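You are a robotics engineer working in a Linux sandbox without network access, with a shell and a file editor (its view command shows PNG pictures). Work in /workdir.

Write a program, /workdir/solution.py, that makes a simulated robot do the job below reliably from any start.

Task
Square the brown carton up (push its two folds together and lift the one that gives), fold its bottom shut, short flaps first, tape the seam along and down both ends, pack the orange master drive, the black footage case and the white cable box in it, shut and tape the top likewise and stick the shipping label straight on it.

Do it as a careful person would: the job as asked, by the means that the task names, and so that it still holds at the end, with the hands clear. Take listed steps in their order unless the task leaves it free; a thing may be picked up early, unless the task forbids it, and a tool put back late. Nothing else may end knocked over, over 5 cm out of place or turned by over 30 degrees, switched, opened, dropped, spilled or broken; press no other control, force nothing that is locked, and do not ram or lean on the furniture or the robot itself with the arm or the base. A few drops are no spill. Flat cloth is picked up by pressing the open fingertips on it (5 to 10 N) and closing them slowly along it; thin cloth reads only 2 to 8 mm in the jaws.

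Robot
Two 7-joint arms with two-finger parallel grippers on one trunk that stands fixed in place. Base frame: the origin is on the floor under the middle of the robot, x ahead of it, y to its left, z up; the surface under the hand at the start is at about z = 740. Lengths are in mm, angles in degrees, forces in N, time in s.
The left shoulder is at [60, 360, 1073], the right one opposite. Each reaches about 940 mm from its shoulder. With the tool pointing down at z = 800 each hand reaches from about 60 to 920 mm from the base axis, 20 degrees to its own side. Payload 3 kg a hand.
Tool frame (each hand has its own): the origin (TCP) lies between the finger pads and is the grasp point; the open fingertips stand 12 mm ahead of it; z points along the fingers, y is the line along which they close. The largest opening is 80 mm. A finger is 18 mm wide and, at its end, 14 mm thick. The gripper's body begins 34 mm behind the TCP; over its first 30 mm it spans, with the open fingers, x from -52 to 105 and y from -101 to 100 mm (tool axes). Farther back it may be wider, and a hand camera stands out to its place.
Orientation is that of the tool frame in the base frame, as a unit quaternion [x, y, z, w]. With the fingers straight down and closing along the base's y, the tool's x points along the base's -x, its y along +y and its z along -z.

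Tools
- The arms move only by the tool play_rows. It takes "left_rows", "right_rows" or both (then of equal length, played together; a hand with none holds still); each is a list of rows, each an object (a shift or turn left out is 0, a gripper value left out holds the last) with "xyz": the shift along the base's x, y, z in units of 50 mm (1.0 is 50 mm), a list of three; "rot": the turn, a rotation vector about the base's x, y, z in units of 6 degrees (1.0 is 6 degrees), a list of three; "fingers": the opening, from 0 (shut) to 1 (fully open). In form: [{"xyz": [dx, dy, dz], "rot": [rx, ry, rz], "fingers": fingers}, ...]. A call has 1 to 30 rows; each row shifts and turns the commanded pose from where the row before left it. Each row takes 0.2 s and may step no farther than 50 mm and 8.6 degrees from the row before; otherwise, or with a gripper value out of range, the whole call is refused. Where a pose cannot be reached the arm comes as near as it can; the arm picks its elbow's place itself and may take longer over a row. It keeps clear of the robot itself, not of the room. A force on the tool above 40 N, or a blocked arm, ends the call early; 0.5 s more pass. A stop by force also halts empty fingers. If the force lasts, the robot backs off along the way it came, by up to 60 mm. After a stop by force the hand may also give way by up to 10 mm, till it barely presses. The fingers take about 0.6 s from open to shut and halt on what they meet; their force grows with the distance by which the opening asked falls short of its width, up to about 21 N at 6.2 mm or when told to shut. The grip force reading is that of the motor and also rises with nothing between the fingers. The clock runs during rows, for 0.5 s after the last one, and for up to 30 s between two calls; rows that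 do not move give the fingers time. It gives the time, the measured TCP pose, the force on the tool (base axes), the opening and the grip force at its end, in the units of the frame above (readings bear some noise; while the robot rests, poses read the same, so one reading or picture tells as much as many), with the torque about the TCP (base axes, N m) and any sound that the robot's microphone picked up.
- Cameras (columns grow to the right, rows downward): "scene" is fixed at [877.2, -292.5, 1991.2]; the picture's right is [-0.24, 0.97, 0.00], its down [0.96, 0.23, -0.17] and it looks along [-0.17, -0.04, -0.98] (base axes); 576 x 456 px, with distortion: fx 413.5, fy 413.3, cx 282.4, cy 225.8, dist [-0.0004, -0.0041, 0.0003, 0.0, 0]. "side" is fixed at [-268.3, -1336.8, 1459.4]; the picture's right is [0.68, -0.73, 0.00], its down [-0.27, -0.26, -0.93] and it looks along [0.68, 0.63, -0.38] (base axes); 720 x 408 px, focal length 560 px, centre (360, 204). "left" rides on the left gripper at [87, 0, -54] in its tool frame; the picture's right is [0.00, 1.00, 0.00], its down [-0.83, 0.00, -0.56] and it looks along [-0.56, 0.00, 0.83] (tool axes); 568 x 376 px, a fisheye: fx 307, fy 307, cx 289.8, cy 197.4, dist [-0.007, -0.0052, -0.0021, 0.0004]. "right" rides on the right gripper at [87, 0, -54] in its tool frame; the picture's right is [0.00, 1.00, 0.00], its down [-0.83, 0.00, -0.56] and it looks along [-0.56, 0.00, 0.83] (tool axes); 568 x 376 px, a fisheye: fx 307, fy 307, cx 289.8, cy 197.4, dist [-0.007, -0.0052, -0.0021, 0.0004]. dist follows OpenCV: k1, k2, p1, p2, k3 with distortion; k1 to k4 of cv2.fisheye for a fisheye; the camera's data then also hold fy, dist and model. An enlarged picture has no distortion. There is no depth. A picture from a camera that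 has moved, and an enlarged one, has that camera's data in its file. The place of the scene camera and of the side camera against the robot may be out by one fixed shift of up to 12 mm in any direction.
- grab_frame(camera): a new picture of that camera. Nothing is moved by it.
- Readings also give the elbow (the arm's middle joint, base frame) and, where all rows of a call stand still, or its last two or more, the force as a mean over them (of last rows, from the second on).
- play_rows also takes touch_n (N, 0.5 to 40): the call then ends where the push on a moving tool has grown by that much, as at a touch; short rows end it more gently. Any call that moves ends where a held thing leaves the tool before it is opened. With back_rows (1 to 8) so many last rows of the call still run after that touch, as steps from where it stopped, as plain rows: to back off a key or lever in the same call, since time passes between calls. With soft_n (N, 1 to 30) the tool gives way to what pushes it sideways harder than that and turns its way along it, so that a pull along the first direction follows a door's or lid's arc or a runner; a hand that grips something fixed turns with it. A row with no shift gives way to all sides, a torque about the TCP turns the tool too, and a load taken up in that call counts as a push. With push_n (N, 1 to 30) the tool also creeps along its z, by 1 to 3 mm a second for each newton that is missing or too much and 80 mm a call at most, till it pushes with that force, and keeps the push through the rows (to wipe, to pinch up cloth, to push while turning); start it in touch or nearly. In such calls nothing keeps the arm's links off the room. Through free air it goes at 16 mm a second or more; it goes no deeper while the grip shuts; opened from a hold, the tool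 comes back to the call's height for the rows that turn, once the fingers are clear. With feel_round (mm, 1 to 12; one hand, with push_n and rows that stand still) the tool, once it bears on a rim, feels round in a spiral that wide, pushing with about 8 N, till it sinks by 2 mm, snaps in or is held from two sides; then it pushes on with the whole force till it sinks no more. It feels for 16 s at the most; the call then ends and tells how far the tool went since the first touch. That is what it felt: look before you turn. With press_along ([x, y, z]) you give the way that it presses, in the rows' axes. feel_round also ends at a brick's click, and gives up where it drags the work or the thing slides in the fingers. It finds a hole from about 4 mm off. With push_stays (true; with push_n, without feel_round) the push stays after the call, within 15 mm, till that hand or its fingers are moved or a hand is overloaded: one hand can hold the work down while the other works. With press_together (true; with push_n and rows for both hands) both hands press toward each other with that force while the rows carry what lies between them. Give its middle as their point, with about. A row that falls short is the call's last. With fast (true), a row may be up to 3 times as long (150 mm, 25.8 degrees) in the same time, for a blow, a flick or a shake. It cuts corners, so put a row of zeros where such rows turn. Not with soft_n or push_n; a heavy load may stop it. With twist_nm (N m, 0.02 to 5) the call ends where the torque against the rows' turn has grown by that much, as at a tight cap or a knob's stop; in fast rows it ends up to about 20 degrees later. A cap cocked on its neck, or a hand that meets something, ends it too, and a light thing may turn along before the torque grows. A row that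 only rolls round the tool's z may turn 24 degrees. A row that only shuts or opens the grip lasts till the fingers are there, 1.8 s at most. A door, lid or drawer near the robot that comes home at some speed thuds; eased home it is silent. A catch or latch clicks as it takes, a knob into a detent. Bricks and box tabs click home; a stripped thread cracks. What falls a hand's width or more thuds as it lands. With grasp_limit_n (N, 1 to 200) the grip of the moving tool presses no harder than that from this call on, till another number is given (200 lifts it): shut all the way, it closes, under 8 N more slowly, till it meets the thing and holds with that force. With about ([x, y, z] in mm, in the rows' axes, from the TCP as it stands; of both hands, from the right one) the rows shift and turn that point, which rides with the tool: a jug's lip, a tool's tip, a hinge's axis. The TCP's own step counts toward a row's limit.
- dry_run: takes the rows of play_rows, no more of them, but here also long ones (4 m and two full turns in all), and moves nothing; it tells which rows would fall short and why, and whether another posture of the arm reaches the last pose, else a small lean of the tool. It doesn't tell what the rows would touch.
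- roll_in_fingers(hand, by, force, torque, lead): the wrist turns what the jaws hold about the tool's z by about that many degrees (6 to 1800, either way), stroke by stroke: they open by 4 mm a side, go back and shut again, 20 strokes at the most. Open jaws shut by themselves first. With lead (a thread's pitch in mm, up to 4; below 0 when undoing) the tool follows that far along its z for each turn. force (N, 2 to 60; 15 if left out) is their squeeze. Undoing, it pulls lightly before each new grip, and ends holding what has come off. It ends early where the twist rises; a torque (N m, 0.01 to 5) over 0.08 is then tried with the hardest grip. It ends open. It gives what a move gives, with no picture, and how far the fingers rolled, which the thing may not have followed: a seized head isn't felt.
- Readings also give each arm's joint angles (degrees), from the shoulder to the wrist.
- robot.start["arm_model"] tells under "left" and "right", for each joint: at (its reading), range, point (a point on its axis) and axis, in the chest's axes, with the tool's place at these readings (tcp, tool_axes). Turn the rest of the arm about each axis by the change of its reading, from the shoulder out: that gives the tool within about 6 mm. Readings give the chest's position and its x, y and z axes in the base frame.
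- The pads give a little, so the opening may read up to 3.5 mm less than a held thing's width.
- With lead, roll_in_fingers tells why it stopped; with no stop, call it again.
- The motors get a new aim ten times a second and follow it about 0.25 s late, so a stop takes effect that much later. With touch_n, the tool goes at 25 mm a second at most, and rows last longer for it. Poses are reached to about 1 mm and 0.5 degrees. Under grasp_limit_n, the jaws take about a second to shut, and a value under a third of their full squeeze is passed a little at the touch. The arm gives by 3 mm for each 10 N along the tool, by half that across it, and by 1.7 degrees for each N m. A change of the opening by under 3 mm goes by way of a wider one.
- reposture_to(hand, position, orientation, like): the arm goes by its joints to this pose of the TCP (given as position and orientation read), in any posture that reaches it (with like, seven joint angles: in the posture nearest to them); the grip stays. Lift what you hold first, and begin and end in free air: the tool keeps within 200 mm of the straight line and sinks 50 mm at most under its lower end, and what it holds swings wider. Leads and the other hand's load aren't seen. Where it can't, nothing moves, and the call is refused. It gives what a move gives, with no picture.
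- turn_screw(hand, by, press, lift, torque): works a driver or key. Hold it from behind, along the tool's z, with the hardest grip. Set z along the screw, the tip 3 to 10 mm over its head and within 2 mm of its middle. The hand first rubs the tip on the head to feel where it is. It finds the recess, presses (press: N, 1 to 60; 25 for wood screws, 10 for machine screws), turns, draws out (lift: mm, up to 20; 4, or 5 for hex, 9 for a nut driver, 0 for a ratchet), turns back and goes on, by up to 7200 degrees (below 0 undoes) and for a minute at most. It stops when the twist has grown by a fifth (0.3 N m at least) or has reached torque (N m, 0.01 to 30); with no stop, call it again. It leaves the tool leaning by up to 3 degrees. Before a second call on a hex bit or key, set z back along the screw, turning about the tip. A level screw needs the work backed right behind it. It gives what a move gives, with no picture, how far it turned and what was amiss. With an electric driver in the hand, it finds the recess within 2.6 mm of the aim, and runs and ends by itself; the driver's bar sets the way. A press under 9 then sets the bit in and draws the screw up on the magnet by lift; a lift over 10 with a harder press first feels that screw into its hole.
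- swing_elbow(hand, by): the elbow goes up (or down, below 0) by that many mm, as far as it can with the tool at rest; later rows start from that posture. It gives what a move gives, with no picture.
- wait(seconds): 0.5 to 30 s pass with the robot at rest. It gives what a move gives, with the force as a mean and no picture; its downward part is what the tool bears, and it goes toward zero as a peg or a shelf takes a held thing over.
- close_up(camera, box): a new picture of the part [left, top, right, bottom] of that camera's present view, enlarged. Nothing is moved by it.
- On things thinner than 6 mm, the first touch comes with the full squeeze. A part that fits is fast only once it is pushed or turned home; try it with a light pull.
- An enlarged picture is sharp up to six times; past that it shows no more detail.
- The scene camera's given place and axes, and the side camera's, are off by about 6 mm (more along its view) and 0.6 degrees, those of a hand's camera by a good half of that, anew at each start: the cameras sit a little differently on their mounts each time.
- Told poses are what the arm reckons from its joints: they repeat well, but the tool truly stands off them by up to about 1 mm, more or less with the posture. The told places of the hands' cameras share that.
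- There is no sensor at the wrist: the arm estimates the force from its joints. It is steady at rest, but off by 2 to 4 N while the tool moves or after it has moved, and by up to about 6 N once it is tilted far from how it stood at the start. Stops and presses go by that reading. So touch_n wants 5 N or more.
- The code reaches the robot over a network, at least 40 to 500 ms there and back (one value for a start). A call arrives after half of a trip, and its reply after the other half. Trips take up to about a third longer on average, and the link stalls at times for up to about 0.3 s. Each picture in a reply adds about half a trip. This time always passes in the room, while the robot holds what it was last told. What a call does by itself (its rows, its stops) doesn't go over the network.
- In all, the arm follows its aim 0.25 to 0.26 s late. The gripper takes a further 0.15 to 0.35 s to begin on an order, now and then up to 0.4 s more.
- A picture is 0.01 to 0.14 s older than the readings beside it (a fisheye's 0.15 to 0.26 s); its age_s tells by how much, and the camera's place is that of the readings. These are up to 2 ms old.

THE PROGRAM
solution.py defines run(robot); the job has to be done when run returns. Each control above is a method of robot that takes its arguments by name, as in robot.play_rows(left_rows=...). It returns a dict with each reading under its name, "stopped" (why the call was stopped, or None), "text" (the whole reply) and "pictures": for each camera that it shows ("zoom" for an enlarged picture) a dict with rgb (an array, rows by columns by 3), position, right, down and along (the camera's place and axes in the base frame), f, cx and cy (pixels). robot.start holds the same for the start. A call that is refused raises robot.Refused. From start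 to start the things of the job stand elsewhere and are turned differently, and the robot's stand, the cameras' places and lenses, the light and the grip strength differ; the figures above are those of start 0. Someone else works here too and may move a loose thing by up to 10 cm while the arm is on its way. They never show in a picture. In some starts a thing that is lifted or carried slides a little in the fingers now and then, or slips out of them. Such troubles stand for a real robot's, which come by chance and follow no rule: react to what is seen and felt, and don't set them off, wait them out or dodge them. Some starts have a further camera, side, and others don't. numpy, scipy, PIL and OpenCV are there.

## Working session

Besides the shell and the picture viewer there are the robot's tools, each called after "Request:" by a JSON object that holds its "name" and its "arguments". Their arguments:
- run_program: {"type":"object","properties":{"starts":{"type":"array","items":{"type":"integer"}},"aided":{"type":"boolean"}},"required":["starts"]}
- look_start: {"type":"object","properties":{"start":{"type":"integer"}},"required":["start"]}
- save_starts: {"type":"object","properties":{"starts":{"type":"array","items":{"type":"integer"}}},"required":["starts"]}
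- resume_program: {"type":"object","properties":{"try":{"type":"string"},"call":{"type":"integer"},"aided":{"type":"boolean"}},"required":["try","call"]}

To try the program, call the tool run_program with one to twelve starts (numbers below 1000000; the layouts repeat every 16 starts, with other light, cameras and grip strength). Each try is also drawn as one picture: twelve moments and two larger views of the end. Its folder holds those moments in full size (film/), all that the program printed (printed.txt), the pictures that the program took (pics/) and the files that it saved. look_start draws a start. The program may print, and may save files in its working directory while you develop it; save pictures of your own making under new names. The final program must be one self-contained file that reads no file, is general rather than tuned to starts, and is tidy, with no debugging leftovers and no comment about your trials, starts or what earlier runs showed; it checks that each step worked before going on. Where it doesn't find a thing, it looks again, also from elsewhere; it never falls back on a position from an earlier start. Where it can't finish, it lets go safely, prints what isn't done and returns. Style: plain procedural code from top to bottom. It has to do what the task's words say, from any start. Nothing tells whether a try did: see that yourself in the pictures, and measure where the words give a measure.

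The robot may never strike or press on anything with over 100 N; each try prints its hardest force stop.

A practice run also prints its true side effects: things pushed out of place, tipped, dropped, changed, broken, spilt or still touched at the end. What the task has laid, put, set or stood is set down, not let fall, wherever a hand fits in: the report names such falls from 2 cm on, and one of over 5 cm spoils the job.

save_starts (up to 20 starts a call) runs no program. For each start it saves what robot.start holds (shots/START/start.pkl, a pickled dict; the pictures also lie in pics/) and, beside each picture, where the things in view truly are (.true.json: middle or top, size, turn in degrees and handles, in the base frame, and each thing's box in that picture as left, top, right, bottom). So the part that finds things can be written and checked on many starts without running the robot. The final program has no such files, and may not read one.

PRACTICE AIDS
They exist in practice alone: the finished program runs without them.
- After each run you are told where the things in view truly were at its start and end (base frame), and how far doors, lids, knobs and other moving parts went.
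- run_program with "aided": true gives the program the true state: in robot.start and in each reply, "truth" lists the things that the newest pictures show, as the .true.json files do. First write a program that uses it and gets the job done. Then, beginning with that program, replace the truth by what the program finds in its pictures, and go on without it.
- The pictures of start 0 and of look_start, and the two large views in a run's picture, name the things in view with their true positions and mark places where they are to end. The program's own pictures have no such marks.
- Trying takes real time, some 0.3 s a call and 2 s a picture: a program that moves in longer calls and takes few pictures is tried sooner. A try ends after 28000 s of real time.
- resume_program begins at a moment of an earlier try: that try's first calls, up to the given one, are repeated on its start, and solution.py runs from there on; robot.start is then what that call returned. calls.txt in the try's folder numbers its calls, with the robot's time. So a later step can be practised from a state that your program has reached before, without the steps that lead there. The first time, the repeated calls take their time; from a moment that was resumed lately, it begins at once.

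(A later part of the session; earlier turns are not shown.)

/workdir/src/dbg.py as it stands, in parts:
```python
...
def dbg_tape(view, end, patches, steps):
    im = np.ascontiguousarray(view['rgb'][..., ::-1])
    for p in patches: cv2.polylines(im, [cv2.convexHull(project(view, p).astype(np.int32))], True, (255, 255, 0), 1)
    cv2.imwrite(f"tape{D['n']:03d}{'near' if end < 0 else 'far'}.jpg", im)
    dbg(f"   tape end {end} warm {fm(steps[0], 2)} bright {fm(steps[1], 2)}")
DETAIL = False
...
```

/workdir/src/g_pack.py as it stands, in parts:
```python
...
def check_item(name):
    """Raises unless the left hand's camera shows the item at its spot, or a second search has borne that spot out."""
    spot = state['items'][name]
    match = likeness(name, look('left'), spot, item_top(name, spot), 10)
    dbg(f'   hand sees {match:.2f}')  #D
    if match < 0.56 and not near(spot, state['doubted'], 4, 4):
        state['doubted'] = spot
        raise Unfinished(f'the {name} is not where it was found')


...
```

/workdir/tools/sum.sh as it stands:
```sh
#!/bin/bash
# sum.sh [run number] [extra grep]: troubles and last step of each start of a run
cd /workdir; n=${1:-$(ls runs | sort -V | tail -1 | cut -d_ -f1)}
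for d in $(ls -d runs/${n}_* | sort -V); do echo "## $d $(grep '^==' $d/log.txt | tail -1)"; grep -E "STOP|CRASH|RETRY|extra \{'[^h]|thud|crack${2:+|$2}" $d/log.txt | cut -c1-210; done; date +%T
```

```bash
cd /workdir && tools/sum.sh 041 "SHIFTED" | cut -c1-190
```

```text
## runs/041_start16 == 11 stick the label on [call 392] t=868.1 real=939
   [73] STOP stopped in row 1 (right hand): the held thing left the tool; the commanded pose is now the measured one
   [77] STOP stopped in row 1 (right hand): the held thing left the tool; the commanded pose is now the measured one
   [124-125] SHIFTED red tape gun by 8,1,0 to 654,-547,773 yaw 10.0 tilt 0
   [235-236] SHIFTED black footage case by -8,42,0 to 651,275,756 yaw -94.0 tilt 0
   [285-286] SHIFTED orange master drive by 13,-41,0 to 582,-225,759 yaw 104.0 tilt 0
   [285-286] SHIFTED black footage case by 12,-41,0 to 582,-226,782 yaw 104.0 tilt 0
   [285-286] SHIFTED white cable box by 15,-40,1 to 583,-224,810 yaw 105.0 tilt 0
   [298] STOP stopped in row 1 (right hand): the held thing left the tool; the commanded pose is now the measured one
   [302] STOP stopped in row 1 (left hand): the held thing left the tool; the commanded pose is now the measured one
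   [314-315] SHIFTED orange master drive by 6,-59,0 to 588,-284,759 yaw -166.0 tilt 0
   [314-315] SHIFTED black footage case by 8,-58,0 to 590,-284,782 yaw -166.0 tilt 0
   [314-315] SHIFTED white cable box by 5,-59,0 to 588,-283,810 yaw -165.0 tilt 0
   [349-350] SHIFTED red tape gun by 7,1,0 to 664,-548,773 yaw 12.0 tilt 0
   [368-369] SHIFTED black footage case by 3,-2,-1 to 593,-286,781 yaw -166.0 tilt 0
   [401-402] SHIFTED shipping label by 4,-1,11 to 730,108,830 yaw -90.0 tilt 0
   [402-403] SHIFTED shipping label by 2,0,3 to 732,108,833 yaw -90.0 tilt 0
   [421-422] SHIFTED shipping label by -7,-2,-15 to 581,-228,849 yaw -75.0 tilt 0
## runs/041_start23 == 6 pack the orange master drive [call 192] t=421.8 real=486
   [78] STOP stopped in row 1 (left hand): the held thing left the tool; the commanded pose is now the measured one
   [125-126] SHIFTED red tape gun by 4,1,0 to 558,-665,773 yaw 10.0 tilt 0
   [185-186] SHIFTED shipping label by 0,13,0 to 635,3,819 yaw -91.0 tilt 0
   [181-186] SHIFTED label feeder by 0,13,0 to 661,3,781 yaw -91.0 tilt 0
   [201-202] SHIFTED orange master drive by -22,-8,0 to 428,-58,755 yaw -88.0 tilt 0
   [216] extra {'heard': 'thud'}
   [216] STOP stopped in row 12 (left hand): the held thing left the tool; the commanded pose is now the measured one
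RETRY [216] Unfinished('stopped in row 12 (left hand): the held thing left the tool; the commanded pose is now the measured one') require:111 < move:166 < go:172 < carry_item:1127 < move_ite
   [227] extra {'left hand out of reach, approached as far as the arm can': 'row 24 (row 24: the arm is stretched; short by 8.0 mm and 1.0 degrees)'}
RETRY [227] Unfinished('left hand out of reach, approached as far as the arm can') require:111 < move:166 < pack_item:1232 < succeeds:1385
   [232] extra {'left hand out of reach, approached as far as the arm can': 'row 1 (row 1: the arm is stretched; short by 7.0 mm and 0.0 degrees)'}
   [238] extra {'left hand out of reach, approached as far as the arm can': 'row 24 (row 24: the arm is stretched; short by 8.0 mm and 1.0 degrees)'}
RETRY [238] Unfinished('left hand out of reach, approached as far as the arm can') require:111 < move:166 < pack_item:1232 < succeeds:1385
   [243] extra {'left hand out of reach, approached as far as the arm can': 'row 2 (row 2: the arm is stretched; short by 11.0 mm and 0.0 degrees)'}
   [249] extra {'left hand out of reach, approached as far as the arm can': 'row 24 (row 24: the arm is stretched; short by 9.0 mm and 1.0 degrees)'}
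RETRY [249] Unfinished('left hand out of reach, approached as far as the arm can') require:111 < move:166 < pack_item:1232 < succeeds:1385
   [254] extra {'left hand out of reach, approached as far as the arm can': 'row 2 (row 2: the arm is stretched; short by 11.0 mm and 0.0 degrees)'}
## runs/041_start25 == 11 stick the label on [call 524] t=1288.0 real=1383
   [27-28] SHIFTED orange master drive by 45,32,0 to 465,-76,755 yaw 124.0 tilt 0
   [28-29] SHIFTED orange master drive by 36,25,0 to 501,-51,755 yaw 122.0 tilt 0
RETRY [29] Unfinished('the orange master drive is not where it was found') check_item:1111 < carry_item:1123 < move_item_aside:1184 < square_up:815 < succeeds:1385
   [128] STOP stopped in row 1 (right hand): the held thing left the tool; the commanded pose is now the measured one
   [179-180] SHIFTED red tape gun by 4,0,0 to 558,-666,773 yaw 10.0 tilt 0
   [239-240] SHIFTED orange master drive by -1,18,0 to 500,-33,755 yaw 123.0 tilt 0
   [239-240] SHIFTED black footage case by -3,19,0 to 621,139,756 yaw 117.0 tilt 0
   [239-240] SHIFTED white cable box by -3,17,0 to 400,172,760 yaw -159.0 tilt 0
   [239-240] SHIFTED shipping label by -2,22,0 to 633,12,819 yaw -90.0 tilt 0
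   [235-240] SHIFTED label feeder by -2,22,0 to 659,12,781 yaw -90.0 tilt 0
   [227-241] SHIFTED red tape gun by 4,18,0 to 564,-650,773 yaw 11.0 tilt 0
   [239-252] SHIFTED green packing mat by 1,18,0 to 546,-302,742 yaw -90.0 tilt 0
   [309-310] SHIFTED black footage case by 23,39,0 to 644,178,756 yaw 118.0 tilt 0
   [322-323] SHIFTED orange master drive by 11,6,0 to 519,-228,759 yaw 32.0 tilt 0
   [372-373] SHIFTED orange master drive by 65,-70,0 to 584,-298,759 yaw -82.0 tilt 0
   [372-373] SHIFTED black footage case by 63,-69,0 to 583,-298,782 yaw -82.0 tilt 0
   [372-373] SHIFTED white cable box by 63,-71,-1 to 583,-299,810 yaw 98.0 tilt 0
   [382-383] SHIFTED orange master drive by 2,-3,0 to 586,-301,759 yaw -82.0 tilt 0
   [385] STOP stopped in row 1 (right hand): the held thing left the tool; the commanded pose is now the measured one
   [388-389] SHIFTED orange master drive by 0,4,-1 to 586,-297,758 yaw -83.0 tilt 0
   [400-401] SHIFTED white cable box by 4,0,-1 to 587,-299,809 yaw 96.0 tilt 0
   [401-402] SHIFTED orange master drive by -69,-22,1 to 517,-319,759 yaw 22.0 tilt 0
   [401-402] SHIFTED black footage case by -65,-22,0 to 518,-320,782 yaw 22.0 tilt 0
   [401-402] SHIFTED white cable box by -69,-21,1 to 518,-320,810 yaw -158.0 tilt 0
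   [461] extra {'heard': 'thud'}
   [461] STOP stopped in row 8 (right hand): the held thing left the tool; the commanded pose is now the measured one
RETRY [461] Unfinished('stopped in row 8 (right hand): the held thing left the tool; the commanded pose is now the measured one') require:111 < move:166 < go:172 < put_back:229 < run_tape:10
   [498-499] SHIFTED orange master drive by 4,0,-1 to 521,-319,758 yaw 23.0 tilt 0
   [498-499] SHIFTED white cable box by 4,0,-1 to 522,-320,809 yaw -157.0 tilt 0
   [533-534] SHIFTED shipping label by 3,-1,12 to 636,11,831 yaw -90.0 tilt 0
   [553-554] SHIFTED shipping label by -4,-2,-13 to 499,-268,849 yaw -68.0 tilt 0
## runs/041_start27 == 5 turn the carton over [call 168] t=391.4 real=431
   [125-126] SHIFTED red tape gun by 5,1,0 to 558,-649,773 yaw 9.0 tilt 0
   [185-186] SHIFTED shipping label by 0,15,0 to 636,20,819 yaw -93.0 tilt 0
   [181-186] SHIFTED label feeder by 0,14,0 to 662,19,781 yaw -93.0 tilt 0
RETRY [192] Unfinished('the carton is not open at the top') require:111 < turn_over:881 < succeeds:1385
RETRY [222] Unfinished('the carton is not open at the top') require:111 < turn_over:881 < succeeds:1385
RETRY [252] Unfinished('the carton is not open at the top') require:111 < turn_over:881 < succeeds:1385
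   [275-276] SHIFTED shipping label by -1,4,0 to 635,24,819 yaw -94.0 tilt 0
RETRY [282] Unfinished('the carton is not open at the top') require:111 < turn_over:881 < succeeds:1385
## runs/041_start28 == 11 stick the label on [call 443] t=1050.9 real=1183
   [124-125] SHIFTED red tape gun by 5,-1,0 to 558,-615,773 yaw 11.0 tilt 0
   [233-234] SHIFTED black footage case by -71,63,0 to 475,137,756 yaw -176.0 tilt 0
RETRY [235] Unfinished('the black footage case was not felt') require:111 < drag_item:1154 < move_item_aside:1186 < pack_item:1246 < succeeds:1385
   [288-289] SHIFTED orange master drive by 48,-58,0 to 583,-271,759 yaw -80.0 tilt 0
   [288-289] SHIFTED black footage case by 44,-60,0 to 582,-274,782 yaw 100.0 tilt 0
   [288-289] SHIFTED white cable box by 46,-57,-1 to 582,-272,810 yaw 100.0 tilt 0
   [301] STOP stopped in row 1 (right hand): the held thing left the tool; the commanded pose is now the measured one
   [304-305] SHIFTED orange master drive by 2,-3,0 to 585,-274,759 yaw -81.0 tilt 0
   [317-318] SHIFTED orange master drive by -77,-50,0 to 508,-324,759 yaw 22.0 tilt 0
   [317-318] SHIFTED black footage case by -71,-51,0 to 511,-325,782 yaw -158.0 tilt 0
   [317-318] SHIFTED white cable box by -73,-53,0 to 509,-325,810 yaw -158.0 tilt 0
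   [352-353] SHIFTED red tape gun by 4,0,0 to 563,-615,773 yaw 12.0 tilt 0
RETRY [375] Refused('it found no way there; nothing moved') _answer:53 < call:67 < call:101 < reposture:189 < put_back:228 < run_tape:1052 < tape_seam:1084 < succeeds:1385
   [401-402] SHIFTED red tape gun by 4,-1,0 to 569,-618,773 yaw 14.0 tilt 0
   [405-406] SHIFTED orange master drive by -3,-2,-1 to 505,-326,758 yaw 22.0 tilt 0
   [405-406] SHIFTED black footage case by -3,-2,-1 to 508,-327,781 yaw -158.0 tilt 0
   [405-406] SHIFTED white cable box by -2,-3,-1 to 507,-328,809 yaw -158.0 tilt 0
   [452-453] SHIFTED shipping label by 4,0,11 to 631,42,830 yaw -89.0 tilt 0
   [453-454] SHIFTED shipping label by 2,0,3 to 633,42,833 yaw -89.0 tilt 0
   [472-473] SHIFTED shipping label by -6,-2,-14 to 486,-276,850 yaw -68.0 tilt 0
   [480-481] SHIFTED orange master drive by 3,2,0 to 508,-324,758 yaw 22.0 tilt 0
## runs/041_start29 == 11 stick the label on [call 416] t=1022.3 real=1032
   [163-164] SHIFTED red tape gun by 4,0,0 to 508,-616,773 yaw 10.0 tilt 0
   [309-310] SHIFTED orange master drive by 33,-44,0 to 553,-273,759 yaw 101.0 tilt 0
   [309-310] SHIFTED black footage case by 33,-39,0 to 551,-271,782 yaw -79.0 tilt 0
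   [309-310] SHIFTED white cable box by 34,-43,0 to 553,-273,810 yaw 100.0 tilt 0
   [338-339] SHIFTED orange master drive by -86,-72,0 to 467,-345,759 yaw -158.0 tilt 0
   [338-339] SHIFTED black footage case by -85,-76,0 to 466,-347,782 yaw 23.0 tilt 0
   [338-339] SHIFTED white cable box by -86,-73,0 to 467,-346,810 yaw -158.0 tilt 0
   [390-391] SHIFTED black footage case by 3,-2,-1 to 469,-349,781 yaw 23.0 tilt 0
   [425-426] SHIFTED black footage case by -2,3,0 to 467,-346,781 yaw 23.0 tilt 0
   [425-426] SHIFTED shipping label by 5,0,11 to 590,40,830 yaw -90.0 tilt 0
   [426-427] SHIFTED shipping label by 2,0,3 to 592,40,833 yaw -90.0 tilt 0
   [434] extra {'left hand out of reach, approached as far as the arm can': 'row 13 (row 13: the arm would meet the other arm; short by 13.0 mm and 1.0 degrees)'}
   [435] extra {'left hand out of reach, approached as far as the arm can': 'row 1 (row 1: the arm would meet the other arm; short by 18.0 mm and 1.0 degrees)'}
   [436] extra {'left hand out of reach, approached as far as the arm can': 'row 1 (row 1: the arm would meet the other arm; short by 18.0 mm and 1.0 degrees)'}
   [437] extra {'left hand out of reach, approached as far as the arm can': 'row 1 (row 1: the arm would meet the other arm; short by 18.0 mm and 1.0 degrees)'}
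RETRY [437] Unfinished('the left hand was stopped') require:111 < carry_label:1270 < lay_label:1314 < stick_label:1351 < succeeds:1385
   [441] extra {'left hand out of reach, approached as far as the arm can': 'row 1 (row 1: the arm would meet the other arm; short by 9.0 mm and 0.0 degrees)'}
   [446-447] SHIFTED shipping label by -2,0,-10 to 585,39,819 yaw -90.0 tilt 0
   [457-458] SHIFTED shipping label by 6,1,11 to 591,40,830 yaw -90.0 tilt 11
   [466] extra {'left hand out of reach, approached as far as the arm can': 'row 13 (row 13: the arm would meet the other arm; short by 11.0 mm and 1.0 degrees)'}
   [467] extra {'left hand out of reach, approached as far as the arm can': 'row 1 (row 1: the arm would meet the other arm; short by 18.0 mm and 1.0 degrees)'}
   [468] extra {'left hand out of reach, approached as far as the arm can': 'row 1 (row 1: the arm would meet the other arm; short by 18.0 mm and 1.0 degrees)'}
   [469] extra {'left hand out of reach, approached as far as the arm can': 'row 1 (row 1: the arm would meet the other arm; short by 18.0 mm and 1.0 degrees)'}
RETRY [469] Unfinished('the left hand was stopped') require:111 < carry_label:1270 < lay_label:1314 < stick_label:1351 < succeeds:1385
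   [473] extra {'left hand out of reach, approached as far as the arm can': 'row 1 (row 1: the arm would meet the other arm; short by 9.0 mm and 0.0 degrees)'}
   [478-479] SHIFTED shipping label by -1,0,-10 to 585,38,819 yaw -91.0 tilt 0
   [489-490] SHIFTED shipping label by 4,0,11 to 589,38,830 yaw -91.0 tilt 0
   [490-491] SHIFTED shipping label by 2,0,3 to 591,38,833 yaw -91.0 tilt 0
   [498] extra {'left hand out of reach, approached as far as the arm can': 'row 13 (row 13: the arm would meet the other arm; short by 12.0 mm and 1.0 degrees)'}
   [499] extra {'left hand out of reach, approached as far as the arm can': 'row 1 (row 1: the arm would meet the other arm; short by 18.0 mm and 1.0 degrees)'}
   [500] extra {'left hand out of reach, approached as far as the arm can': 'row 1 (row 1: the arm would meet the other arm; short by 18.0 mm and 1.0 degrees)'}
   [501] extra {'left hand out of reach, approached as far as the arm can': 'row 1 (row 1: the arm would meet the other arm; short by 18.0 mm and 1.0 degrees)'}
RETRY [501] Unfinished('the left hand was stopped') require:111 < carry_label:1270 < lay_label:1314 < stick_label:1351 < succeeds:1385
   [505] extra {'left hand out of reach, approached as far as the arm can': 'row 1 (row 1: the arm would meet the other arm; short by 9.0 mm and 0.0 degrees)'}
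   [510-511] SHIFTED shipping label by -1,0,-9 to 585,38,820 yaw -91.0 tilt 1
   [521-522] SHIFTED shipping label by 6,0,10 to 591,38,830 yaw -91.0 tilt 11
   [530] extra {'left hand out of reach, approached as far as the arm can': 'row 13 (row 13: the arm would meet the other arm; short by 11.0 mm and 1.0 degrees)'}
   [531] extra {'left hand out of reach, approached as far as the arm can': 'row 1 (row 1: the arm would meet the other arm; short by 18.0 mm and 1.0 degrees)'}
   [532] extra {'left hand out of reach, approached as far as the arm can': 'row 1 (row 1: the arm would meet the other arm; short by 18.0 mm and 1.0 degrees)'}
   [533] extra {'left hand out of reach, approached as far as the arm can': 'row 1 (row 1: the arm would meet the other arm; short by 18.0 mm and 1.0 degrees)'}
RETRY [533] Unfinished('the left hand was stopped') require:111 < carry_label:1270 < lay_label:1314 < stick_label:1351 < succeeds:1385
   [537] extra {'left hand out of reach, approached as far as the arm can': 'row 1 (row 1: the arm would meet the other arm; short by 9.0 mm and 0.0 degrees)'}
   [540-541] SHIFTED label feeder by -3,2,0 to 608,42,781 yaw -91.0 tilt 0
   [542-543] SHIFTED shipping label by -2,1,-11 to 584,38,819 yaw -92.0 tilt 0
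## runs/041_start30 == 11 stick the label on [call 392] t=858.4 real=982
   [124-125] SHIFTED red tape gun by 7,1,0 to 548,-612,773 yaw 9.0 tilt 0
   [200-201] SHIFTED orange master drive by -21,39,0 to 586,202,755 yaw -114.0 tilt 0
   [286-287] SHIFTED orange master drive by 42,-58,0 to 581,-273,759 yaw 100.0 tilt 0
   [286-287] SHIFTED black footage case by 45,-60,0 to 583,-273,782 yaw -80.0 tilt 0
   [286-287] SHIFTED white cable box by 44,-59,-2 to 582,-273,810 yaw 99.0 tilt 0
   [315-316] SHIFTED orange master drive by -75,-53,-1 to 506,-326,758 yaw -158.0 tilt 0
   [315-316] SHIFTED black footage case by -77,-51,-1 to 506,-324,781 yaw 22.0 tilt 0
   [315-316] SHIFTED white cable box by -76,-53,-1 to 506,-326,809 yaw -159.0 tilt 0
   [349-350] SHIFTED red tape gun by 6,1,-1 to 556,-611,773 yaw 10.0 tilt 0
   [401-402] SHIFTED shipping label by 4,0,11 to 635,41,830 yaw -91.0 tilt 0
   [402-403] SHIFTED shipping label by 2,0,3 to 637,41,833 yaw -91.0 tilt 0
   [421-422] SHIFTED shipping label by -6,-3,-14 to 486,-272,850 yaw -68.0 tilt 0
## runs/041_start31 == 11 stick the label on [call 416] t=902.0 real=999
   [73] STOP stopped in row 1 (right hand): the held thing left the tool; the commanded pose is now the measured one
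   [124-125] SHIFTED red tape gun by 4,0,0 to 608,-566,773 yaw 11.0 tilt 0
RETRY [245] Unfinished('the black footage case does not show in the carton') require:111 < pack_item:1251 < succeeds:1385
   [285-286] SHIFTED orange master drive by 26,-43,0 to 581,-245,759 yaw -78.0 tilt 0
   [285-286] SHIFTED black footage case by 28,-41,0 to 581,-243,782 yaw 103.0 tilt 0
   [285-286] SHIFTED white cable box by 29,-40,0 to 582,-242,810 yaw 103.0 tilt 0
   [297-298] SHIFTED orange master drive by 2,-3,0 to 583,-248,759 yaw -78.0 tilt 0
   [297-298] SHIFTED black footage case by 2,-3,0 to 583,-246,782 yaw 103.0 tilt 0
   [297-298] SHIFTED white cable box by 1,-4,0 to 583,-246,810 yaw 103.0 tilt 0
   [314-315] SHIFTED black footage case by -19,-51,0 to 564,-297,782 yaw -158.0 tilt 0
   [314-315] SHIFTED white cable box by -19,-51,0 to 564,-297,810 yaw -158.0 tilt 0
   [309-320] SHIFTED orange master drive by -17,-49,0 to 566,-297,759 yaw 21.0 tilt 0
   [349-350] SHIFTED red tape gun by 4,0,0 to 615,-568,773 yaw 11.0 tilt 0
   [351-352] SHIFTED red tape gun by -1,-7,0 to 614,-575,773 yaw 13.0 tilt 0
   [352] STOP stopped in row 8 (right hand): the held thing left the tool; the commanded pose is now the measured one
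RETRY [352] Unfinished('stopped in row 8 (right hand): the held thing left the tool; the commanded pose is now the measured one') require:111 < move:166 < go:172 < take_gun:987 < run_tape:10
   [373-374] SHIFTED red tape gun by 4,0,0 to 618,-575,773 yaw 14.0 tilt 0
   [378-379] SHIFTED orange master drive by -3,-2,-1 to 563,-299,758 yaw 21.0 tilt 0
   [378-379] SHIFTED black footage case by -3,-2,-1 to 561,-299,781 yaw -159.0 tilt 0
   [378-379] SHIFTED white cable box by -3,-2,-1 to 561,-299,809 yaw -159.0 tilt 0
   [425-426] SHIFTED shipping label by 4,0,11 to 689,90,830 yaw -90.0 tilt 0
   [426-427] SHIFTED shipping label by 3,0,3 to 692,90,833 yaw -90.0 tilt 0
   [445-446] SHIFTED shipping label by -6,-2,-16 to 539,-247,849 yaw -68.0 tilt 0
## runs/041_start33 == 11 stick the label on [call 442] t=978.9 real=1022
   [237-238] SHIFTED orange master drive by -33,26,0 to 443,17,755 yaw -84.0 tilt 0
   [286-287] SHIFTED black footage case by -44,16,0 to 484,170,756 yaw -98.0 tilt 0
   [335-336] SHIFTED orange master drive by 31,-49,0 to 553,-276,759 yaw 100.0 tilt 0
   [335-336] SHIFTED black footage case by 30,-48,0 to 552,-276,782 yaw 101.0 tilt 0
   [335-336] SHIFTED white cable box by 30,-46,1 to 551,-275,810 yaw -80.0 tilt 0
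   [364-365] SHIFTED orange master drive by -87,-70,0 to 466,-346,759 yaw -158.0 tilt 1
   [364-365] SHIFTED black footage case by -86,-71,0 to 466,-347,782 yaw -158.0 tilt 1
   [364-365] SHIFTED white cable box by -86,-73,0 to 465,-348,810 yaw 22.0 tilt 1
   [415-416] SHIFTED white cable box by 2,-3,-1 to 467,-351,809 yaw 23.0 tilt 0
   [451-452] SHIFTED shipping label by 4,0,11 to 589,40,830 yaw -90.0 tilt 0
   [452-453] SHIFTED shipping label by 2,0,3 to 591,40,833 yaw -90.0 tilt 0
   [460] extra {'left hand out of reach, approached as far as the arm can': 'row 13 (row 13: the arm would meet the other arm; short by 13.0 mm and 1.0 degrees)'}
   [461] extra {'left hand out of reach, approached as far as the arm can': 'row 1 (row 1: the arm would meet the other arm; short by 18.0 mm and 1.0 degrees)'}
   [462] extra {'left hand out of reach, approached as far as the arm can': 'row 1 (row 1: the arm would meet the other arm; short by 18.0 mm and 1.0 degrees)'}
   [463] extra {'left hand out of reach, approached as far as the arm can': 'row 1 (row 1: the arm would meet the other arm; short by 18.0 mm and 1.0 degrees)'}
RETRY [463] Unfinished('the left hand was stopped') require:111 < carry_label:1270 < lay_label:1314 < stick_label:1351 < succeeds:1385
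   [467] extra {'left hand out of reach, approached as far as the arm can': 'row 1 (row 1: the arm would meet the other arm; short by 9.0 mm and 0.0 degrees)'}
   [472-473] SHIFTED shipping label by -19,-5,164 to 566,35,993 yaw -94.0 tilt 54
   [473-474] SHIFTED shipping label by -428,723,81 to 138,758,1074 yaw 62.0 tilt 60
   [474-475] SHIFTED shipping label by 24,-13,-7 to 162,745,1067 yaw 73.0 tilt 89
   [478-479] SHIFTED shipping label by 437,-837,7 to 599,-92,1074 yaw -77.0 tilt 86
   [479-480] SHIFTED shipping label by -6,2,0 to 593,-90,1074 yaw -70.0 tilt 92
   [480-481] SHIFTED shipping label by -104,497,-334 to 489,407,740 yaw 23.0 tilt 0
RETRY [482] Unfinished('the label is not to be seen') looks:452 < find_label:498 < take_label:1282 < lay_label:1307 < stick_label:1351 < succeeds:1385
RETRY [496] Unfinished('the label is not to be seen') looks:452 < find_label:498 < take_label:1282 < lay_label:1307 < stick_label:1351 < succeeds:1385
RETRY [510] Unfinished('the label is not to be seen') looks:452 < find_label:498 < take_label:1282 < lay_label:1307 < stick_label:1351 < succeeds:1385
## runs/041_start35 == 11 stick the label on [call 413] t=937.0 real=1031
   [306-307] SHIFTED orange master drive by 6,-12,0 to 583,-192,759 yaw 108.0 tilt 0
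   [306-307] SHIFTED black footage case by 5,-10,0 to 582,-192,782 yaw -72.0 tilt 0
   [306-307] SHIFTED white cable box by 6,-12,0 to 583,-192,810 yaw 108.0 tilt 0
   [319] STOP stopped in row 1 (right hand): the held thing left the tool; the commanded pose is now the measured one
   [323] STOP stopped in row 1 (left hand): the held thing left the tool; the commanded pose is now the measured one
   [335-336] SHIFTED orange master drive by -68,-130,0 to 515,-322,759 yaw -158.0 tilt 0
   [335-336] SHIFTED black footage case by -67,-131,0 to 515,-323,782 yaw 23.0 tilt 0
   [335-336] SHIFTED white cable box by -67,-129,0 to 516,-321,810 yaw -158.0 tilt 0
   [422-423] SHIFTED shipping label by 5,0,11 to 640,140,830 yaw -90.0 tilt 0
   [423-424] SHIFTED shipping label by 2,0,3 to 642,140,833 yaw -90.0 tilt 1
   [442-443] SHIFTED shipping label by -6,-2,-15 to 494,-272,850 yaw -68.0 tilt 0
## runs/041_start40 == 11 stick the label on [call 395] t=896.0 real=1004
   [90] STOP stopped in row 1 (left hand): the held thing left the tool; the commanded pose is now the measured one
   [94] STOP stopped in row 1 (left hand): the held thing left the tool; the commanded pose is now the measured one
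   [141-142] SHIFTED red tape gun by 4,-1,0 to 608,-517,773 yaw 11.0 tilt 0
   [288-289] SHIFTED orange master drive by 4,-14,0 to 580,-193,759 yaw 108.0 tilt 0
   [288-289] SHIFTED black footage case by 7,-15,0 to 582,-192,782 yaw 108.0 tilt 0
   [288-289] SHIFTED white cable box by 4,-17,-1 to 581,-194,810 yaw 108.0 tilt 0
   [305] STOP stopped in row 1 (left hand): the held thing left the tool; the commanded pose is now the measured one
   [317-318] SHIFTED orange master drive by -19,-107,0 to 561,-300,759 yaw -158.0 tilt 0
   [317-318] SHIFTED black footage case by -22,-106,0 to 560,-298,782 yaw -158.0 tilt 0
   [317-318] SHIFTED white cable box by -19,-105,0 to 562,-299,810 yaw -158.0 tilt 0
   [352-353] SHIFTED red tape gun by 4,-2,0 to 616,-520,773 yaw 12.0 tilt 0
   [368-369] SHIFTED black footage case by 3,-2,-1 to 563,-300,781 yaw -158.0 tilt 0
   [369-370] SHIFTED orange master drive by 4,-1,-1 to 565,-301,758 yaw -158.0 tilt 0
   [369-370] SHIFTED white cable box by 4,-1,-1 to 566,-300,809 yaw -158.0 tilt 0
   [404-405] SHIFTED shipping label by 5,0,11 to 690,140,830 yaw -90.0 tilt 0
   [405-406] SHIFTED shipping label by 2,0,3 to 692,140,833 yaw -90.0 tilt 0
   [418-419] SHIFTED orange master drive by -2,3,0 to 563,-298,758 yaw -158.0 tilt 0
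   [418-419] SHIFTED white cable box by -2,3,0 to 564,-297,809 yaw -158.0 tilt 0
   [424-425] SHIFTED shipping label by -5,-3,-15 to 544,-246,849 yaw -68.0 tilt 0
## runs/041_start42 == 11 stick the label on [call 434] t=1024.4 real=1087
   [141-142] SHIFTED red tape gun by 6,1,0 to 600,-502,773 yaw 9.0 tilt 0
   [143-144] SHIFTED red tape gun by -2,-6,0 to 598,-508,773 yaw 10.0 tilt 0
   [144] STOP stopped in row 8 (right hand): the held thing left the tool; the commanded pose is now the measured one
RETRY [144] Unfinished('stopped in row 8 (right hand): the held thing left the tool; the commanded pose is now the measured one') require:111 < move:166 < go:172 < take_gun:987 < run_tape:10
   [165-166] SHIFTED red tape gun by 5,1,0 to 603,-507,773 yaw 10.0 tilt 0
   [241-242] SHIFTED orange master drive by 13,20,0 to 661,329,755 yaw -78.0 tilt 0
   [327-328] SHIFTED orange master drive by -5,-9,-2 to 580,-184,759 yaw 109.0 tilt 0
   [327-328] SHIFTED black footage case by -4,-14,0 to 582,-186,782 yaw 108.0 tilt 0
   [327-328] SHIFTED white cable box by 2,-11,0 to 584,-182,810 yaw -71.0 tilt 0
   [339-340] SHIFTED orange master drive by 1,-4,-1 to 581,-188,758 yaw 109.0 tilt 0
   [339-340] SHIFTED white cable box by 1,-4,-1 to 585,-186,809 yaw -71.0 tilt 0
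   [340] STOP stopped in row 1 (left hand): the held thing left the tool; the commanded pose is now the measured one
   [356-357] SHIFTED orange master drive by -23,-115,1 to 558,-303,759 yaw -158.0 tilt 0
   [356-357] SHIFTED black footage case by -23,-114,0 to 559,-300,782 yaw -158.0 tilt 0
   [356-357] SHIFTED white cable box by -29,-112,1 to 556,-298,810 yaw 22.0 tilt 0
   [391-392] SHIFTED red tape gun by 5,1,0 to 609,-507,773 yaw 11.0 tilt 0
   [443-444] SHIFTED shipping label by 2,0,12 to 682,152,831 yaw -90.0 tilt 12
   [463-464] SHIFTED shipping label by -6,-2,-15 to 538,-249,849 yaw -67.0 tilt 0
20:41:33
```

```bash
cd /workdir && for d in $(ls -d runs/041_* | sort -V); do echo "$d: $(grep -E '^   (face|inside|hand sees)|label match|tape end' $d/log.txt | sed 's/^ *//; s/hand sees/h/; s/tape end/T/; s/warm/w/; s/bright/b/; s/face/f/; s/inside/in/' | tr '\n' ';')"; done
```

```text
runs/041_start16: f 2.38;f 0.31;T -1 w 0.55,-0.58 b -0.18,0.27;T 1 w 0.20,-0.20 b -0.06,0.03;f 0.31;f 0.86;h 0.98;in 0.81 [0.24, 0.42];h 0.94;h 0.96;in 0.26 [0.52];h 0.96;in 0.67 [];f 1.29;f 0.30;T -1 w 0.58,-0.58 b -0.23,0.24;T 1 w 0.55,-0.54 b -0.32,0.22;label match 0.99 0;
runs/041_start23: f 2.28;f 0.11;T -1 w 0.40,-0.41 b -0.14,0.18;T 1 w 0.23,-0.22 b -0.05,-0.00;f 0.11;f 1.12;h 0.97;h 0.97;
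runs/041_start25: h 0.30;f 2.41;f 0.11;T -1 w 0.42,-0.45 b -0.13,0.19;T 1 w 0.18,-0.18 b -0.03,-0.03;f 0.11;f 1.18;h 0.98;h 0.96;in 0.80 [0.19, 0.35];h 0.94;h 0.95;in 0.50 [0.36];h 0.93;in 0.90 [];f 1.15;f 0.06;f 0.06;T -1 w 0.46,-0.45 b -0.19,0.19;T 1 w 0.50,-0.48 b -0.24,0.15;label match 0.98 0;
runs/041_start27: f 2.35;f 0.35;T -1 w 0.38,-0.37 b -0.10,0.12;T 1 w 0.20,-0.21 b -0.06,0.00;f 0.34;f 0.49;f 0.49;f 0.34;f 0.34;f 0.49;f 0.49;f 0.34;
runs/041_start28: f 1.90;f 0.29;T -1 w 0.48,-0.48 b -0.19,0.24;T 1 w 0.24,-0.24 b -0.07,0.02;f 0.29;f 0.92;h 0.97;in 0.90 [0.2, 0.34];h 0.97;h 0.96;in 0.35 [0.51];h 0.95;in 0.74 [];f 0.88;f 0.20;f 0.20;T -1 w 0.51,-0.50 b -0.24,0.20;T 1 w 0.54,-0.51 b -0.29,0.21;label match 0.96 0;
runs/041_start29: f 2.26;f 0.15;T -1 w 0.35,-0.35 b -0.13,0.17;T 1 w 0.24,-0.24 b -0.08,0.04;f 0.14;f 1.08;h 0.95;in 0.66 [0.27, 0.32];h 0.95;in 0.50 [0.39];h 0.97;in 0.65 [];f 0.95;f 0.06;T -1 w 0.48,-0.42 b -0.20,0.11;T 1 w 0.62,-0.59 b -0.29,0.23;
runs/041_start30: f 1.05;f 0.31;T -1 w 0.51,-0.51 b -0.21,0.27;T 1 w 0.21,-0.22 b -0.03,0.00;f 0.31;f 0.60;h 0.96;h 0.96;in 0.88 [0.2, 0.3];h 0.94;in 0.42 [0.4];h 0.95;in 0.71 [];f 0.31;f 0.24;T -1 w 0.50,-0.50 b -0.21,0.20;T 1 w 0.59,-0.57 b -0.30,0.20;label match 0.98 0;
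runs/041_start31: f 2.34;f 0.28;T -1 w 0.57,-0.58 b -0.19,0.24;T 1 w 0.20,-0.21 b -0.07,0.02;f 0.28;f 0.82;h 0.97;in 1.05 [0.25, 0.36];h 0.98;in 0.21 [0.48];in 0.26 [0.49];h 0.96;in 0.62 [];f 1.73;f 1.64;f 0.24;T -1 w 0.55,-0.54 b -0.21,0.15;T 1 w 0.54,-0.50 b -0.25,0.19;label match 0.95 1;
runs/041_start33: f 2.33;f 0.17;T -1 w 0.33,-0.33 b -0.12,0.16;T 1 w 0.24,-0.25 b -0.09,0.05;f 0.17;f 0.68;h 0.95;h 0.98;in 0.76 [0.15, 0.3];h 0.97;h 0.94;in 0.43 [0.49];h 0.97;in 0.72 [];f 1.62;f 0.06;T -1 w 0.48,-0.41 b -0.22,0.07;T 1 w 0.61,-0.58 b -0.30,0.22;
runs/041_start35: f 2.34;f 0.15;T -1 w 0.49,-0.52 b -0.14,0.21;T 1 w 0.33,-0.35 b -0.08,0.06;f 0.16;f 1.01;h 0.97;in 0.69 [0.16, 0.29];h 0.97;in 0.40 [0.43];h 0.97;in 0.55 [];f 1.24;f 0.05;T -1 w 0.56,-0.51 b -0.18,0.16;T 1 w 0.57,-0.58 b -0.28,0.27;label match 0.95 0;
runs/041_start40: f 2.31;f 0.29;T -1 w 0.55,-0.60 b -0.17,0.28;T 1 w 0.29,-0.29 b -0.09,0.04;f 0.29;f 0.78;h 0.97;in 0.69 [0.22, 0.34];h 0.93;in 0.31 [0.51];h 0.95;in 0.63 [];f 1.53;f 0.26;T -1 w 0.56,-0.51 b -0.21,0.15;T 1 w 0.57,-0.57 b -0.30,0.26;label match 0.98 0;
runs/041_start42: f 2.41;f 2.42;f 0.27;T -1 w 0.51,-0.54 b -0.18,0.23;T 1 w 0.30,-0.30 b -0.07,0.04;f 0.27;f 0.69;h 0.96;h 0.92;in 0.68 [0.12, 0.31];h 0.94;in 0.30 [0.48];h 0.96;in 0.57 [];f 1.27;f 0.21;T -1 w 0.50,-0.45 b -0.17,0.10;T 1 w 0.58,-0.59 b -0.30,0.24;label match 0.96 0;
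```

```bash
cd /workdir; ls runs/041_start31/ runs/041_start31/pics | head -150 | tr '\n' ' '; echo; sed -n 345,356p runs/041_start31/calls.txt | cut -c1-200; grep -A3 -B3 "^RETRY .352" runs/041_start31/log.txt | cut -c1-220;  grep -A6 -B3 "^RETRY .461" runs/041_start25/log.txt | cut -c1-220; sed -n '/== 5/,/== 6/p' runs/041_start25/log.txt | cut -c1-220
```

```text
runs/041_start31/: calls.txt film film.png fit004.jpg fit020.jpg fit021.jpg fit022.jpg fit023.jpg fit024.jpg fit025.jpg fit026.jpg fit050.jpg fit051.jpg fit066.jpg fit067.jpg fit085.jpg fit096.jpg fit112.jpg fit113.jpg fit114.jpg fit115.jpg fit159.jpg fit172.jpg fit192.jpg fit193.jpg fit194.jpg fit195.jpg fit196.jpg fit197.jpg fit208.jpg fit209.jpg fit210.jpg fit211.jpg fit212.jpg fit229.jpg fit230.jpg fit231.jpg fit232.jpg fit255.jpg fit262.jpg fit263.jpg fit264.jpg fit281.jpg fit292.jpg fit310.jpg fit321.jpg fit337.jpg fit338.jpg fit339.jpg fit340.jpg fit362.jpg fit363.jpg fit364.jpg fit407.jpg fit420.jpg fit421.jpg fit432.jpg fit460.jpg log.txt pics printed.txt solution.py state0.pkl state1.pkl state10.pkl state11.pkl state2.pkl state3.pkl state4.pkl state5.pkl state6.pkl state7.pkl state8.pkl state9.pkl tape164near.jpg tape168far.jpg tape412near.jpg tape416far.jpg  runs/041_start31/pics: 000_left.json 000_left.png 000_right.json 000_right.png 000_scene.json 000_scene.png 000_side.json 000_side.png 005_scene.json 005_scene.png 009_zoom.json 009_zoom.png 011_zoom.json 011_zoom.png 013_zoom.json 013_zoom.png 016_zoom.json 016_zoom.png 018_zoom.json 018_zoom.png 020_zoom.json 020_zoom.png 024_scene.json 024_scene.png 025_zoom.json 025_zoom.png 026_zoom.json 026_zoom.png 027_zoom.json 027_zoom.png 028_zoom.json 028_zoom.png 029_zoom.json 029_zoom.png 031_zoom.json 031_zoom.png 034_scene.json 034_scene.png 064_scene.json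 064_scene.png 065_zoom.json 065_zoom.png 066_zoom.json 066_zoom.png 071_scene.json 071_scene.png 083_scene.json 083_scene.png 084_zoom.json 084_zoom.png 085_zoom.json 085_zoom.png 087_scene.json 087_scene.png 105_scene.json 105_scene.png 106_zoom.json 106_zoom.png 108_scene.json 108_scene.png 117_scene.json 117_scene.png 118_zoom.json 118_zoom.png 120_scene.json 120_scene.png 135_scene.json 135_scene.png 136_zoom.json 
345 742.6 s play_rows
346 747.2 s play_rows
347 747.3 s grab_frame
348 748.9 s play_rows
349 750.1 s play_rows
350 752.5 s play_rows
351 753.8 s play_rows
352 755.9 s play_rows
353 756.0 s grab_frame
354 757.2 s play_rows
355 760.0 s play_rows
356 761.8 s play_rows
[351] grasp |r 592,-593,768 F-1,1,0 o22 bb90 bt90 fb90 ft90 lt92 rb90 rt92 rw88 
   [351-352] SHIFTED red tape gun by -1,-7,0 to 614,-575,773 yaw 13.0 tilt 0
   [352] STOP stopped in row 8 (right hand): the held thing left the tool; the commanded pose is now the measured one
RETRY [352] Unfinished('stopped in row 8 (right hand): the held thing left the tool; the commanded pose is now the measured one') require:111 < move:166 < go:172 < take_gun:987 < run_tape:1011 < tape_seam:1084 < succeeds
[352] then |l 489,-312,868 F-4,2,10 o76 q57,51,4,77,-42,37,76 |r 582,-593,919 F-1,1,2 q-44,17,21,122,-9,42,-30 bb90 bt86 fb90 ft86 lt92 rb90 rt92 rw88 
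[362] carton 556.3,-288.1,21.1,-2.3 c0.31 yaw -159.0 or:4,-11,758/-0 bl:3,-12,781/-0 wh:3,-12,809/-0 
   face 1.64
rips 0 snaps 1
   [461] extra {'heard': 'thud'}
   [461] STOP stopped in row 8 (right hand): the held thing left the tool; the commanded pose is now the measured one
RETRY [461] Unfinished('stopped in row 8 (right hand): the held thing left the tool; the commanded pose is now the measured one') require:111 < move:166 < go:172 < put_back:229 < run_tape:1052 < tape_seam:1084 < succeeds
[461] then |l 483,-202,956 F-0,-1,-1 o76 q14,33,40,109,-29,22,2 |r 543,-675,827 F0,-1,2 q-34,27,1,121,-0,32,-45 bb90 bt90 ft90 lb90 lt92 rt91 rw88 
[471] carton 513.4,-309.9,22.6,-1.0 c0.25 yaw -158.0 or:2,-10,758/0 bl:2,-11,781/0 wh:3,-11,809/0 
   face 0.06
[477] held |l 444,-335,864 d-0,-0,8 F-3,3,11 o76 q60,52,5,76,-44,41,82 bb90 bt90 fb90 ft90 lt92 rb90 rt91 rw88 
[483] grasp |r 551,-711,768 F1,1,2 o22 bb90 bt90 fb90 ft90 lt92 rb90 rt91 rw88 
[487] pressed 7 |l 445,-336,863 d-0,-1,7 F-2,-0,11 o76 q60,52,5,76,-44,41,82 |r 666,-252,978 d0,-1,2 e1.5 F4,5,-3 o23 q-22,49,18,83,58,107,51 bb90 bt90 fb90 ft90 lt92 rb90 rt91 rw88 rip1
== 5 turn the carton over [call 222] t=539.2 real=582
[226] carton 592.5,-271.0,15.4,3.3 c0.27 yaw 16.0 
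   face 0.11
[231] beside |l 562,-161,880 F-3,-2,2 q73,40,-30,108,162,42,-18 |r 623,-381,880 F-2,-0,3 q-24,36,3,109,64,84,-14 bb90 fb90 lb93 rb92 rw88 
[232] squeezed |l 565,-172,880 d-1,3,0 F-5,3,5 |r 621,-371,881 d2,-4,1 F1,-5,3 bb90 fb90 lb93 rb92 rw88 
[233] rolled |l 622,-191,874 d2,4,1 F-4,3,2 q43,59,-15,73,96,75,100 |r 620,-397,874 d0,-3,0 F0,-4,2 q-18,47,-4,90,51,103,80 bb90 fb90 lb91 rb91 rw88 
[236] beside |l 590,-181,868 F-2,-3,4 q61,46,-22,102,149,54,-32 |r 590,-408,868 F-2,-1,2 q-31,31,5,124,80,79,-39 bb90 fb90 lb91 rb91 rw88 
[237] squeezed |l 590,-191,868 d0,4,-0 F-3,5,5 |r 590,-398,869 d0,-4,2 F1,-5,5 bb90 fb90 lb91 rb91 rw88 
[238] rolled |l 582,-193,833 d-1,3,0 F-4,2,4 q47,52,-11,89,106,58,75 |r 608,-398,834 d1,-4,1 F2,-3,3 q-19,47,-1,93,47,95,60 bb90 fb90 lb90 rb90 rw88 
   [239-240] SHIFTED orange master drive by -1,18,0 to 500,-33,755 yaw 123.0 tilt 0
   [239-240] SHIFTED black footage case by -3,19,0 to 621,139,756 yaw 117.0 tilt 0
   [239-240] SHIFTED white cable box by -3,17,0 to 400,172,760 yaw -159.0 tilt 0
   [239-240] SHIFTED shipping label by -2,22,0 to 633,12,819 yaw -90.0 tilt 0
   [235-240] SHIFTED label feeder by -2,22,0 to 659,12,781 yaw -90.0 tilt 0
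   [227-241] SHIFTED red tape gun by 4,18,0 to 564,-650,773 yaw 11.0 tilt 0
[246] carton 597.7,-275.0,6.3,-0.8 c0.27 yaw -174.0 
   face 1.18
== 6 pack the orange master drive [call 246] t=608.6 real=633
```

```bash
cd /workdir && cat tools/pics.py && cat tools/mock.py && cat tools/ed.py && cat tools/ends.py
```

```text
"""loads a run's pictures as views of the solution"""
import json,glob,os,pickle,sys
os.makedirs('/tmp/mock',exist_ok=True); os.chdir('/tmp/mock')
exec(open('/workdir/solution.py').read())
def load_state(run,n=None):
    f=sorted(glob.glob(f'/workdir/runs/{run}/state*.pkl'),key=os.path.getmtime)[-1] if n is None else f'/workdir/runs/{run}/state{n}.pkl'
    state.update(pickle.load(open(f,'rb'))[0])
def pic(run,n):
    f=glob.glob(f'/workdir/runs/{run}/pics/{n:03d}_*.png')[0]; c=json.load(open(f[:-4]+'.json')); c['position']=np.array(c['position']); c['rgb']=cv2.imread(f)[...,::-1]
    return as_view(c,state['correction'] if c['position'][2]>1600 else np.zeros(6))
def names(run): return [os.path.basename(f)[:-4] for f in sorted(glob.glob(f'/workdir/runs/{run}/pics/*.png'))]
"""runs the steps on a kinematic stand-in: finds python errors and reach problems"""
import sys,os,pickle; sys.path.insert(0,'/workdir/tools')
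import kin, layouts
os.makedirs('/tmp/mock',exist_ok=True); os.chdir('/tmp/mock')
exec(open('/workdir/solution.py').read())
class Robot:
    class Refused(Exception): pass
    def __init__(s):
        s.q={h:kin.A[h]['at'].copy() for h in SIDE}; s.c={h:kin.fk(h,s.q[h]) for h in SIDE}; s.o=dict.fromkeys(SIDE,80); s.t=0; s.start=s.reply(); s.said=set()
    def reply(s):
        r={'stopped':None,'time':round(s.t)}
        for h in SIDE: r.update({h+'_position':s.c[h][0],h+'_orientation':Rotation.from_matrix(s.c[h][1]).as_quat(),h+'_wrist_force':[0,0,0],h+'_wrist_torque':[0,0,0],h+'_opening':s.o[h],h+'_joint angles':s.q[h]})
        return r
    def bad(s,h,what):
        f=sys._getframe()
        while f.f_code.co_name in('bad','play_rows','reposture_to','call','move','go','shift','touch','reposture','roller','fingers'): f=f.f_back
        k=(h,D['step'])
        if k not in s.said: s.said.add(k); print(f"   {D['step']} {f.f_code.co_name}:{f.f_lineno} {h} {what} at {fm(s.c[h][0])} q {fm(s.q[h])}")
    def play_rows(s,**k):
        for h in SIDE:
            for row in k.get(h+'_rows',[]):
                p,R=s.c[h]; assert np.linalg.norm(row['xyz'])<=1.0001 and np.linalg.norm(row['rot'])*6<=8.6
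                s.c[h]=(p+np.array(row['xyz'])*50,Rotation.from_rotvec(np.array(row['rot'])*6,degrees=True).as_matrix()@R)
                if 'fingers' in row: s.o[h]=row['fingers']*80; assert 0<=row['fingers']<=1
                s.q[h],ok=kin.ik(h,*s.c[h],s.q[h],centre=0.15,it=8)
                if not ok: s.q[h],ok=kin.ik(h,*s.c[h],s.q[h],it=30)
                if not ok: s.bad(h,'unreachable')
        s.t+=0.7+0.2*len(k.get('left_rows') or k['right_rows']); return s.reply()
    def reposture_to(s,hand,position,orientation,like):
        s.c[hand]=(np.array(position),Rotation.from_quat(orientation).as_matrix()); s.q[hand],ok=kin.ik(hand,*s.c[hand],like,it=100); s.t+=2
        if not ok: s.bad(hand,'no posture')
        return s.reply()
    def grab_frame(s,camera):
        p,R=s.c.get(camera,(vec(880,-290,1940),DOWN))
        return {'pictures':{camera:dict(rgb=NOISE,position=p+R@(87,0,-54),right=R@Y,down=R@(-.83,0,-.56),along=R@(-.56,0,.83),f=307,cx=284,cy=188)}}
    def close_up(s,camera,box): return {'pictures':{'zoom':s.grab_frame(camera)['pictures'][camera]}}
NOISE=np.random.randint(0,255,(376,568,3),np.uint8)
def require(c,t): pass
def nothing(*a,**k): pass
dbg_label=check_unmoved=dbg_inside=dbg_fit=nothing
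def find_gun(): park()
find_label=find_items=find_flat_carton=find_gun
def dbg(*a):
    if a[0] in('drag','spot') or 'CRASH' in a[0] or VERBOSE: print('  ',*a)
def dbg_step(n,name): D['step']=n; return n in STEPSET or n==0
_drag=drag_flat_carton
def drag_flat_carton(route): _drag(route); state['carton']=route[-1]; print('   flat drag')
def find_carton(*shapes): park(); state['skew']=0; return True
def upper_face_is_shut(top): return True
def look_round():
    T=layouts.load(L); sp=lambda n,a:vec(*T[n]['centre'][:2],T[n]['yaw']+a); park()
    state['mat']=m=sp('green packing mat',90); state['label']=sp('shipping label',90)
    state['gun']=vec(*at(m,(-24,-371,0))[:2],11); c=sp('brown carton',0); state['carton']=vec(*at(c,(85,0,0))[:2],c[2])
    for n in ITEMS: state['items'][n]=sp(n,90); state['prints'][n]=state['prints']['label']=NOISE[:49,:49,0].astype(np.float32)
    print(L,'work',work_spot(),'pack',packing_spot(),round(np.linalg.norm(packing_spot()[:2]-SHOULDER['left'])))
STEPS[0]=('look',look_round)
VERBOSE='-v' in sys.argv
STEPSET=eval(sys.argv[2]) if len(sys.argv)>2 else range(99)
for L in eval(sys.argv[1]):
    r=Robot(); run(r)
print('sim time',round(r.t))
"""from ed import *: rep(file, old, new) / span(file, start, end, new)"""
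def rep(f, old, new, n=1):
    p='/workdir/'+(f if '/' in f else 'src/'+f+('' if f.endswith('.py') else '.py')); s=open(p).read()
    assert s.count(old)>=1 and (n==0 or s.count(old)==n), (f, s.count(old), old[:60])
    open(p,'w').write(s.replace(old,new))
def span(f, start, end, new):
    p='/workdir/'+(f if '/' in f else 'src/'+f+('' if f.endswith('.py') else '.py')); s=open(p).read()
    a=s.index(start); b=s.index(end,a+1) if end else len(s)
    open(p,'w').write(s[:a]+new+s[b:])
"""straightened views of the taped ends: ends.py run_start... (ticks each 10 mm below the top)"""
import sys,re; sys.path.insert(0,'/workdir/tools')
from pics import *
tiles=[]
for run in sys.argv[1:]:
    run=os.path.basename(run.rstrip('/')); load_state(run); jobs=[]
    zs=[v for v in (pic(run,int(n[:3])) for a,n in zip(names(run),names(run)[1:]) if n.endswith('zoom') and a.endswith('right')) if v['position'][2]<1100]
    for l in open(f'/workdir/runs/{run}/log.txt'):
        if l.startswith('=='): top=(ON_FLAPS if int(l.split()[1])<6 else ON_BOTTOM)+52.8
        m=re.match(r'\[(\d+)\] carton (\S+)',l)
        if m: s=vec(*map(float,m[2].split(',')))[:3]; s[2]=wrap(s[2],180)
        if 'tape end' in l: jobs.append((s,top,int(l.split()[2])))
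    for (s,top,end),v in zip(jobs,zs):
        w=rectify(v,tone(v,'warm'),at(s,(end*123.6,0,top-40)),-Z,rot(Z,s[2])@Y,60,1)[0]
        im=cv2.cvtColor(np.clip((np.nan_to_num(w)-np.nanmedian(w))*220+90,0,255).astype(np.uint8),cv2.COLOR_GRAY2BGR)
        for k in range(8): cv2.line(im,(0,20+10*k),(14 if k%5==0 else 6,20+10*k),(0,0,255))
        cv2.line(im,(60,112),(60,120),(0,0,255)); cv2.putText(im,f"{run[9:]}{'B' if top>900 else 'T'}{'n' if end<0 else 'f'}",(66,116),0,.4,(0,255,255)); tiles.append(im)
tiles+=[tiles[0]*0]*(-len(tiles)%12)
cv2.imwrite('/workdir/pics/m.png',np.vstack([np.hstack(tiles[i:i+12]) for i in range(0,len(tiles),12)]))
```

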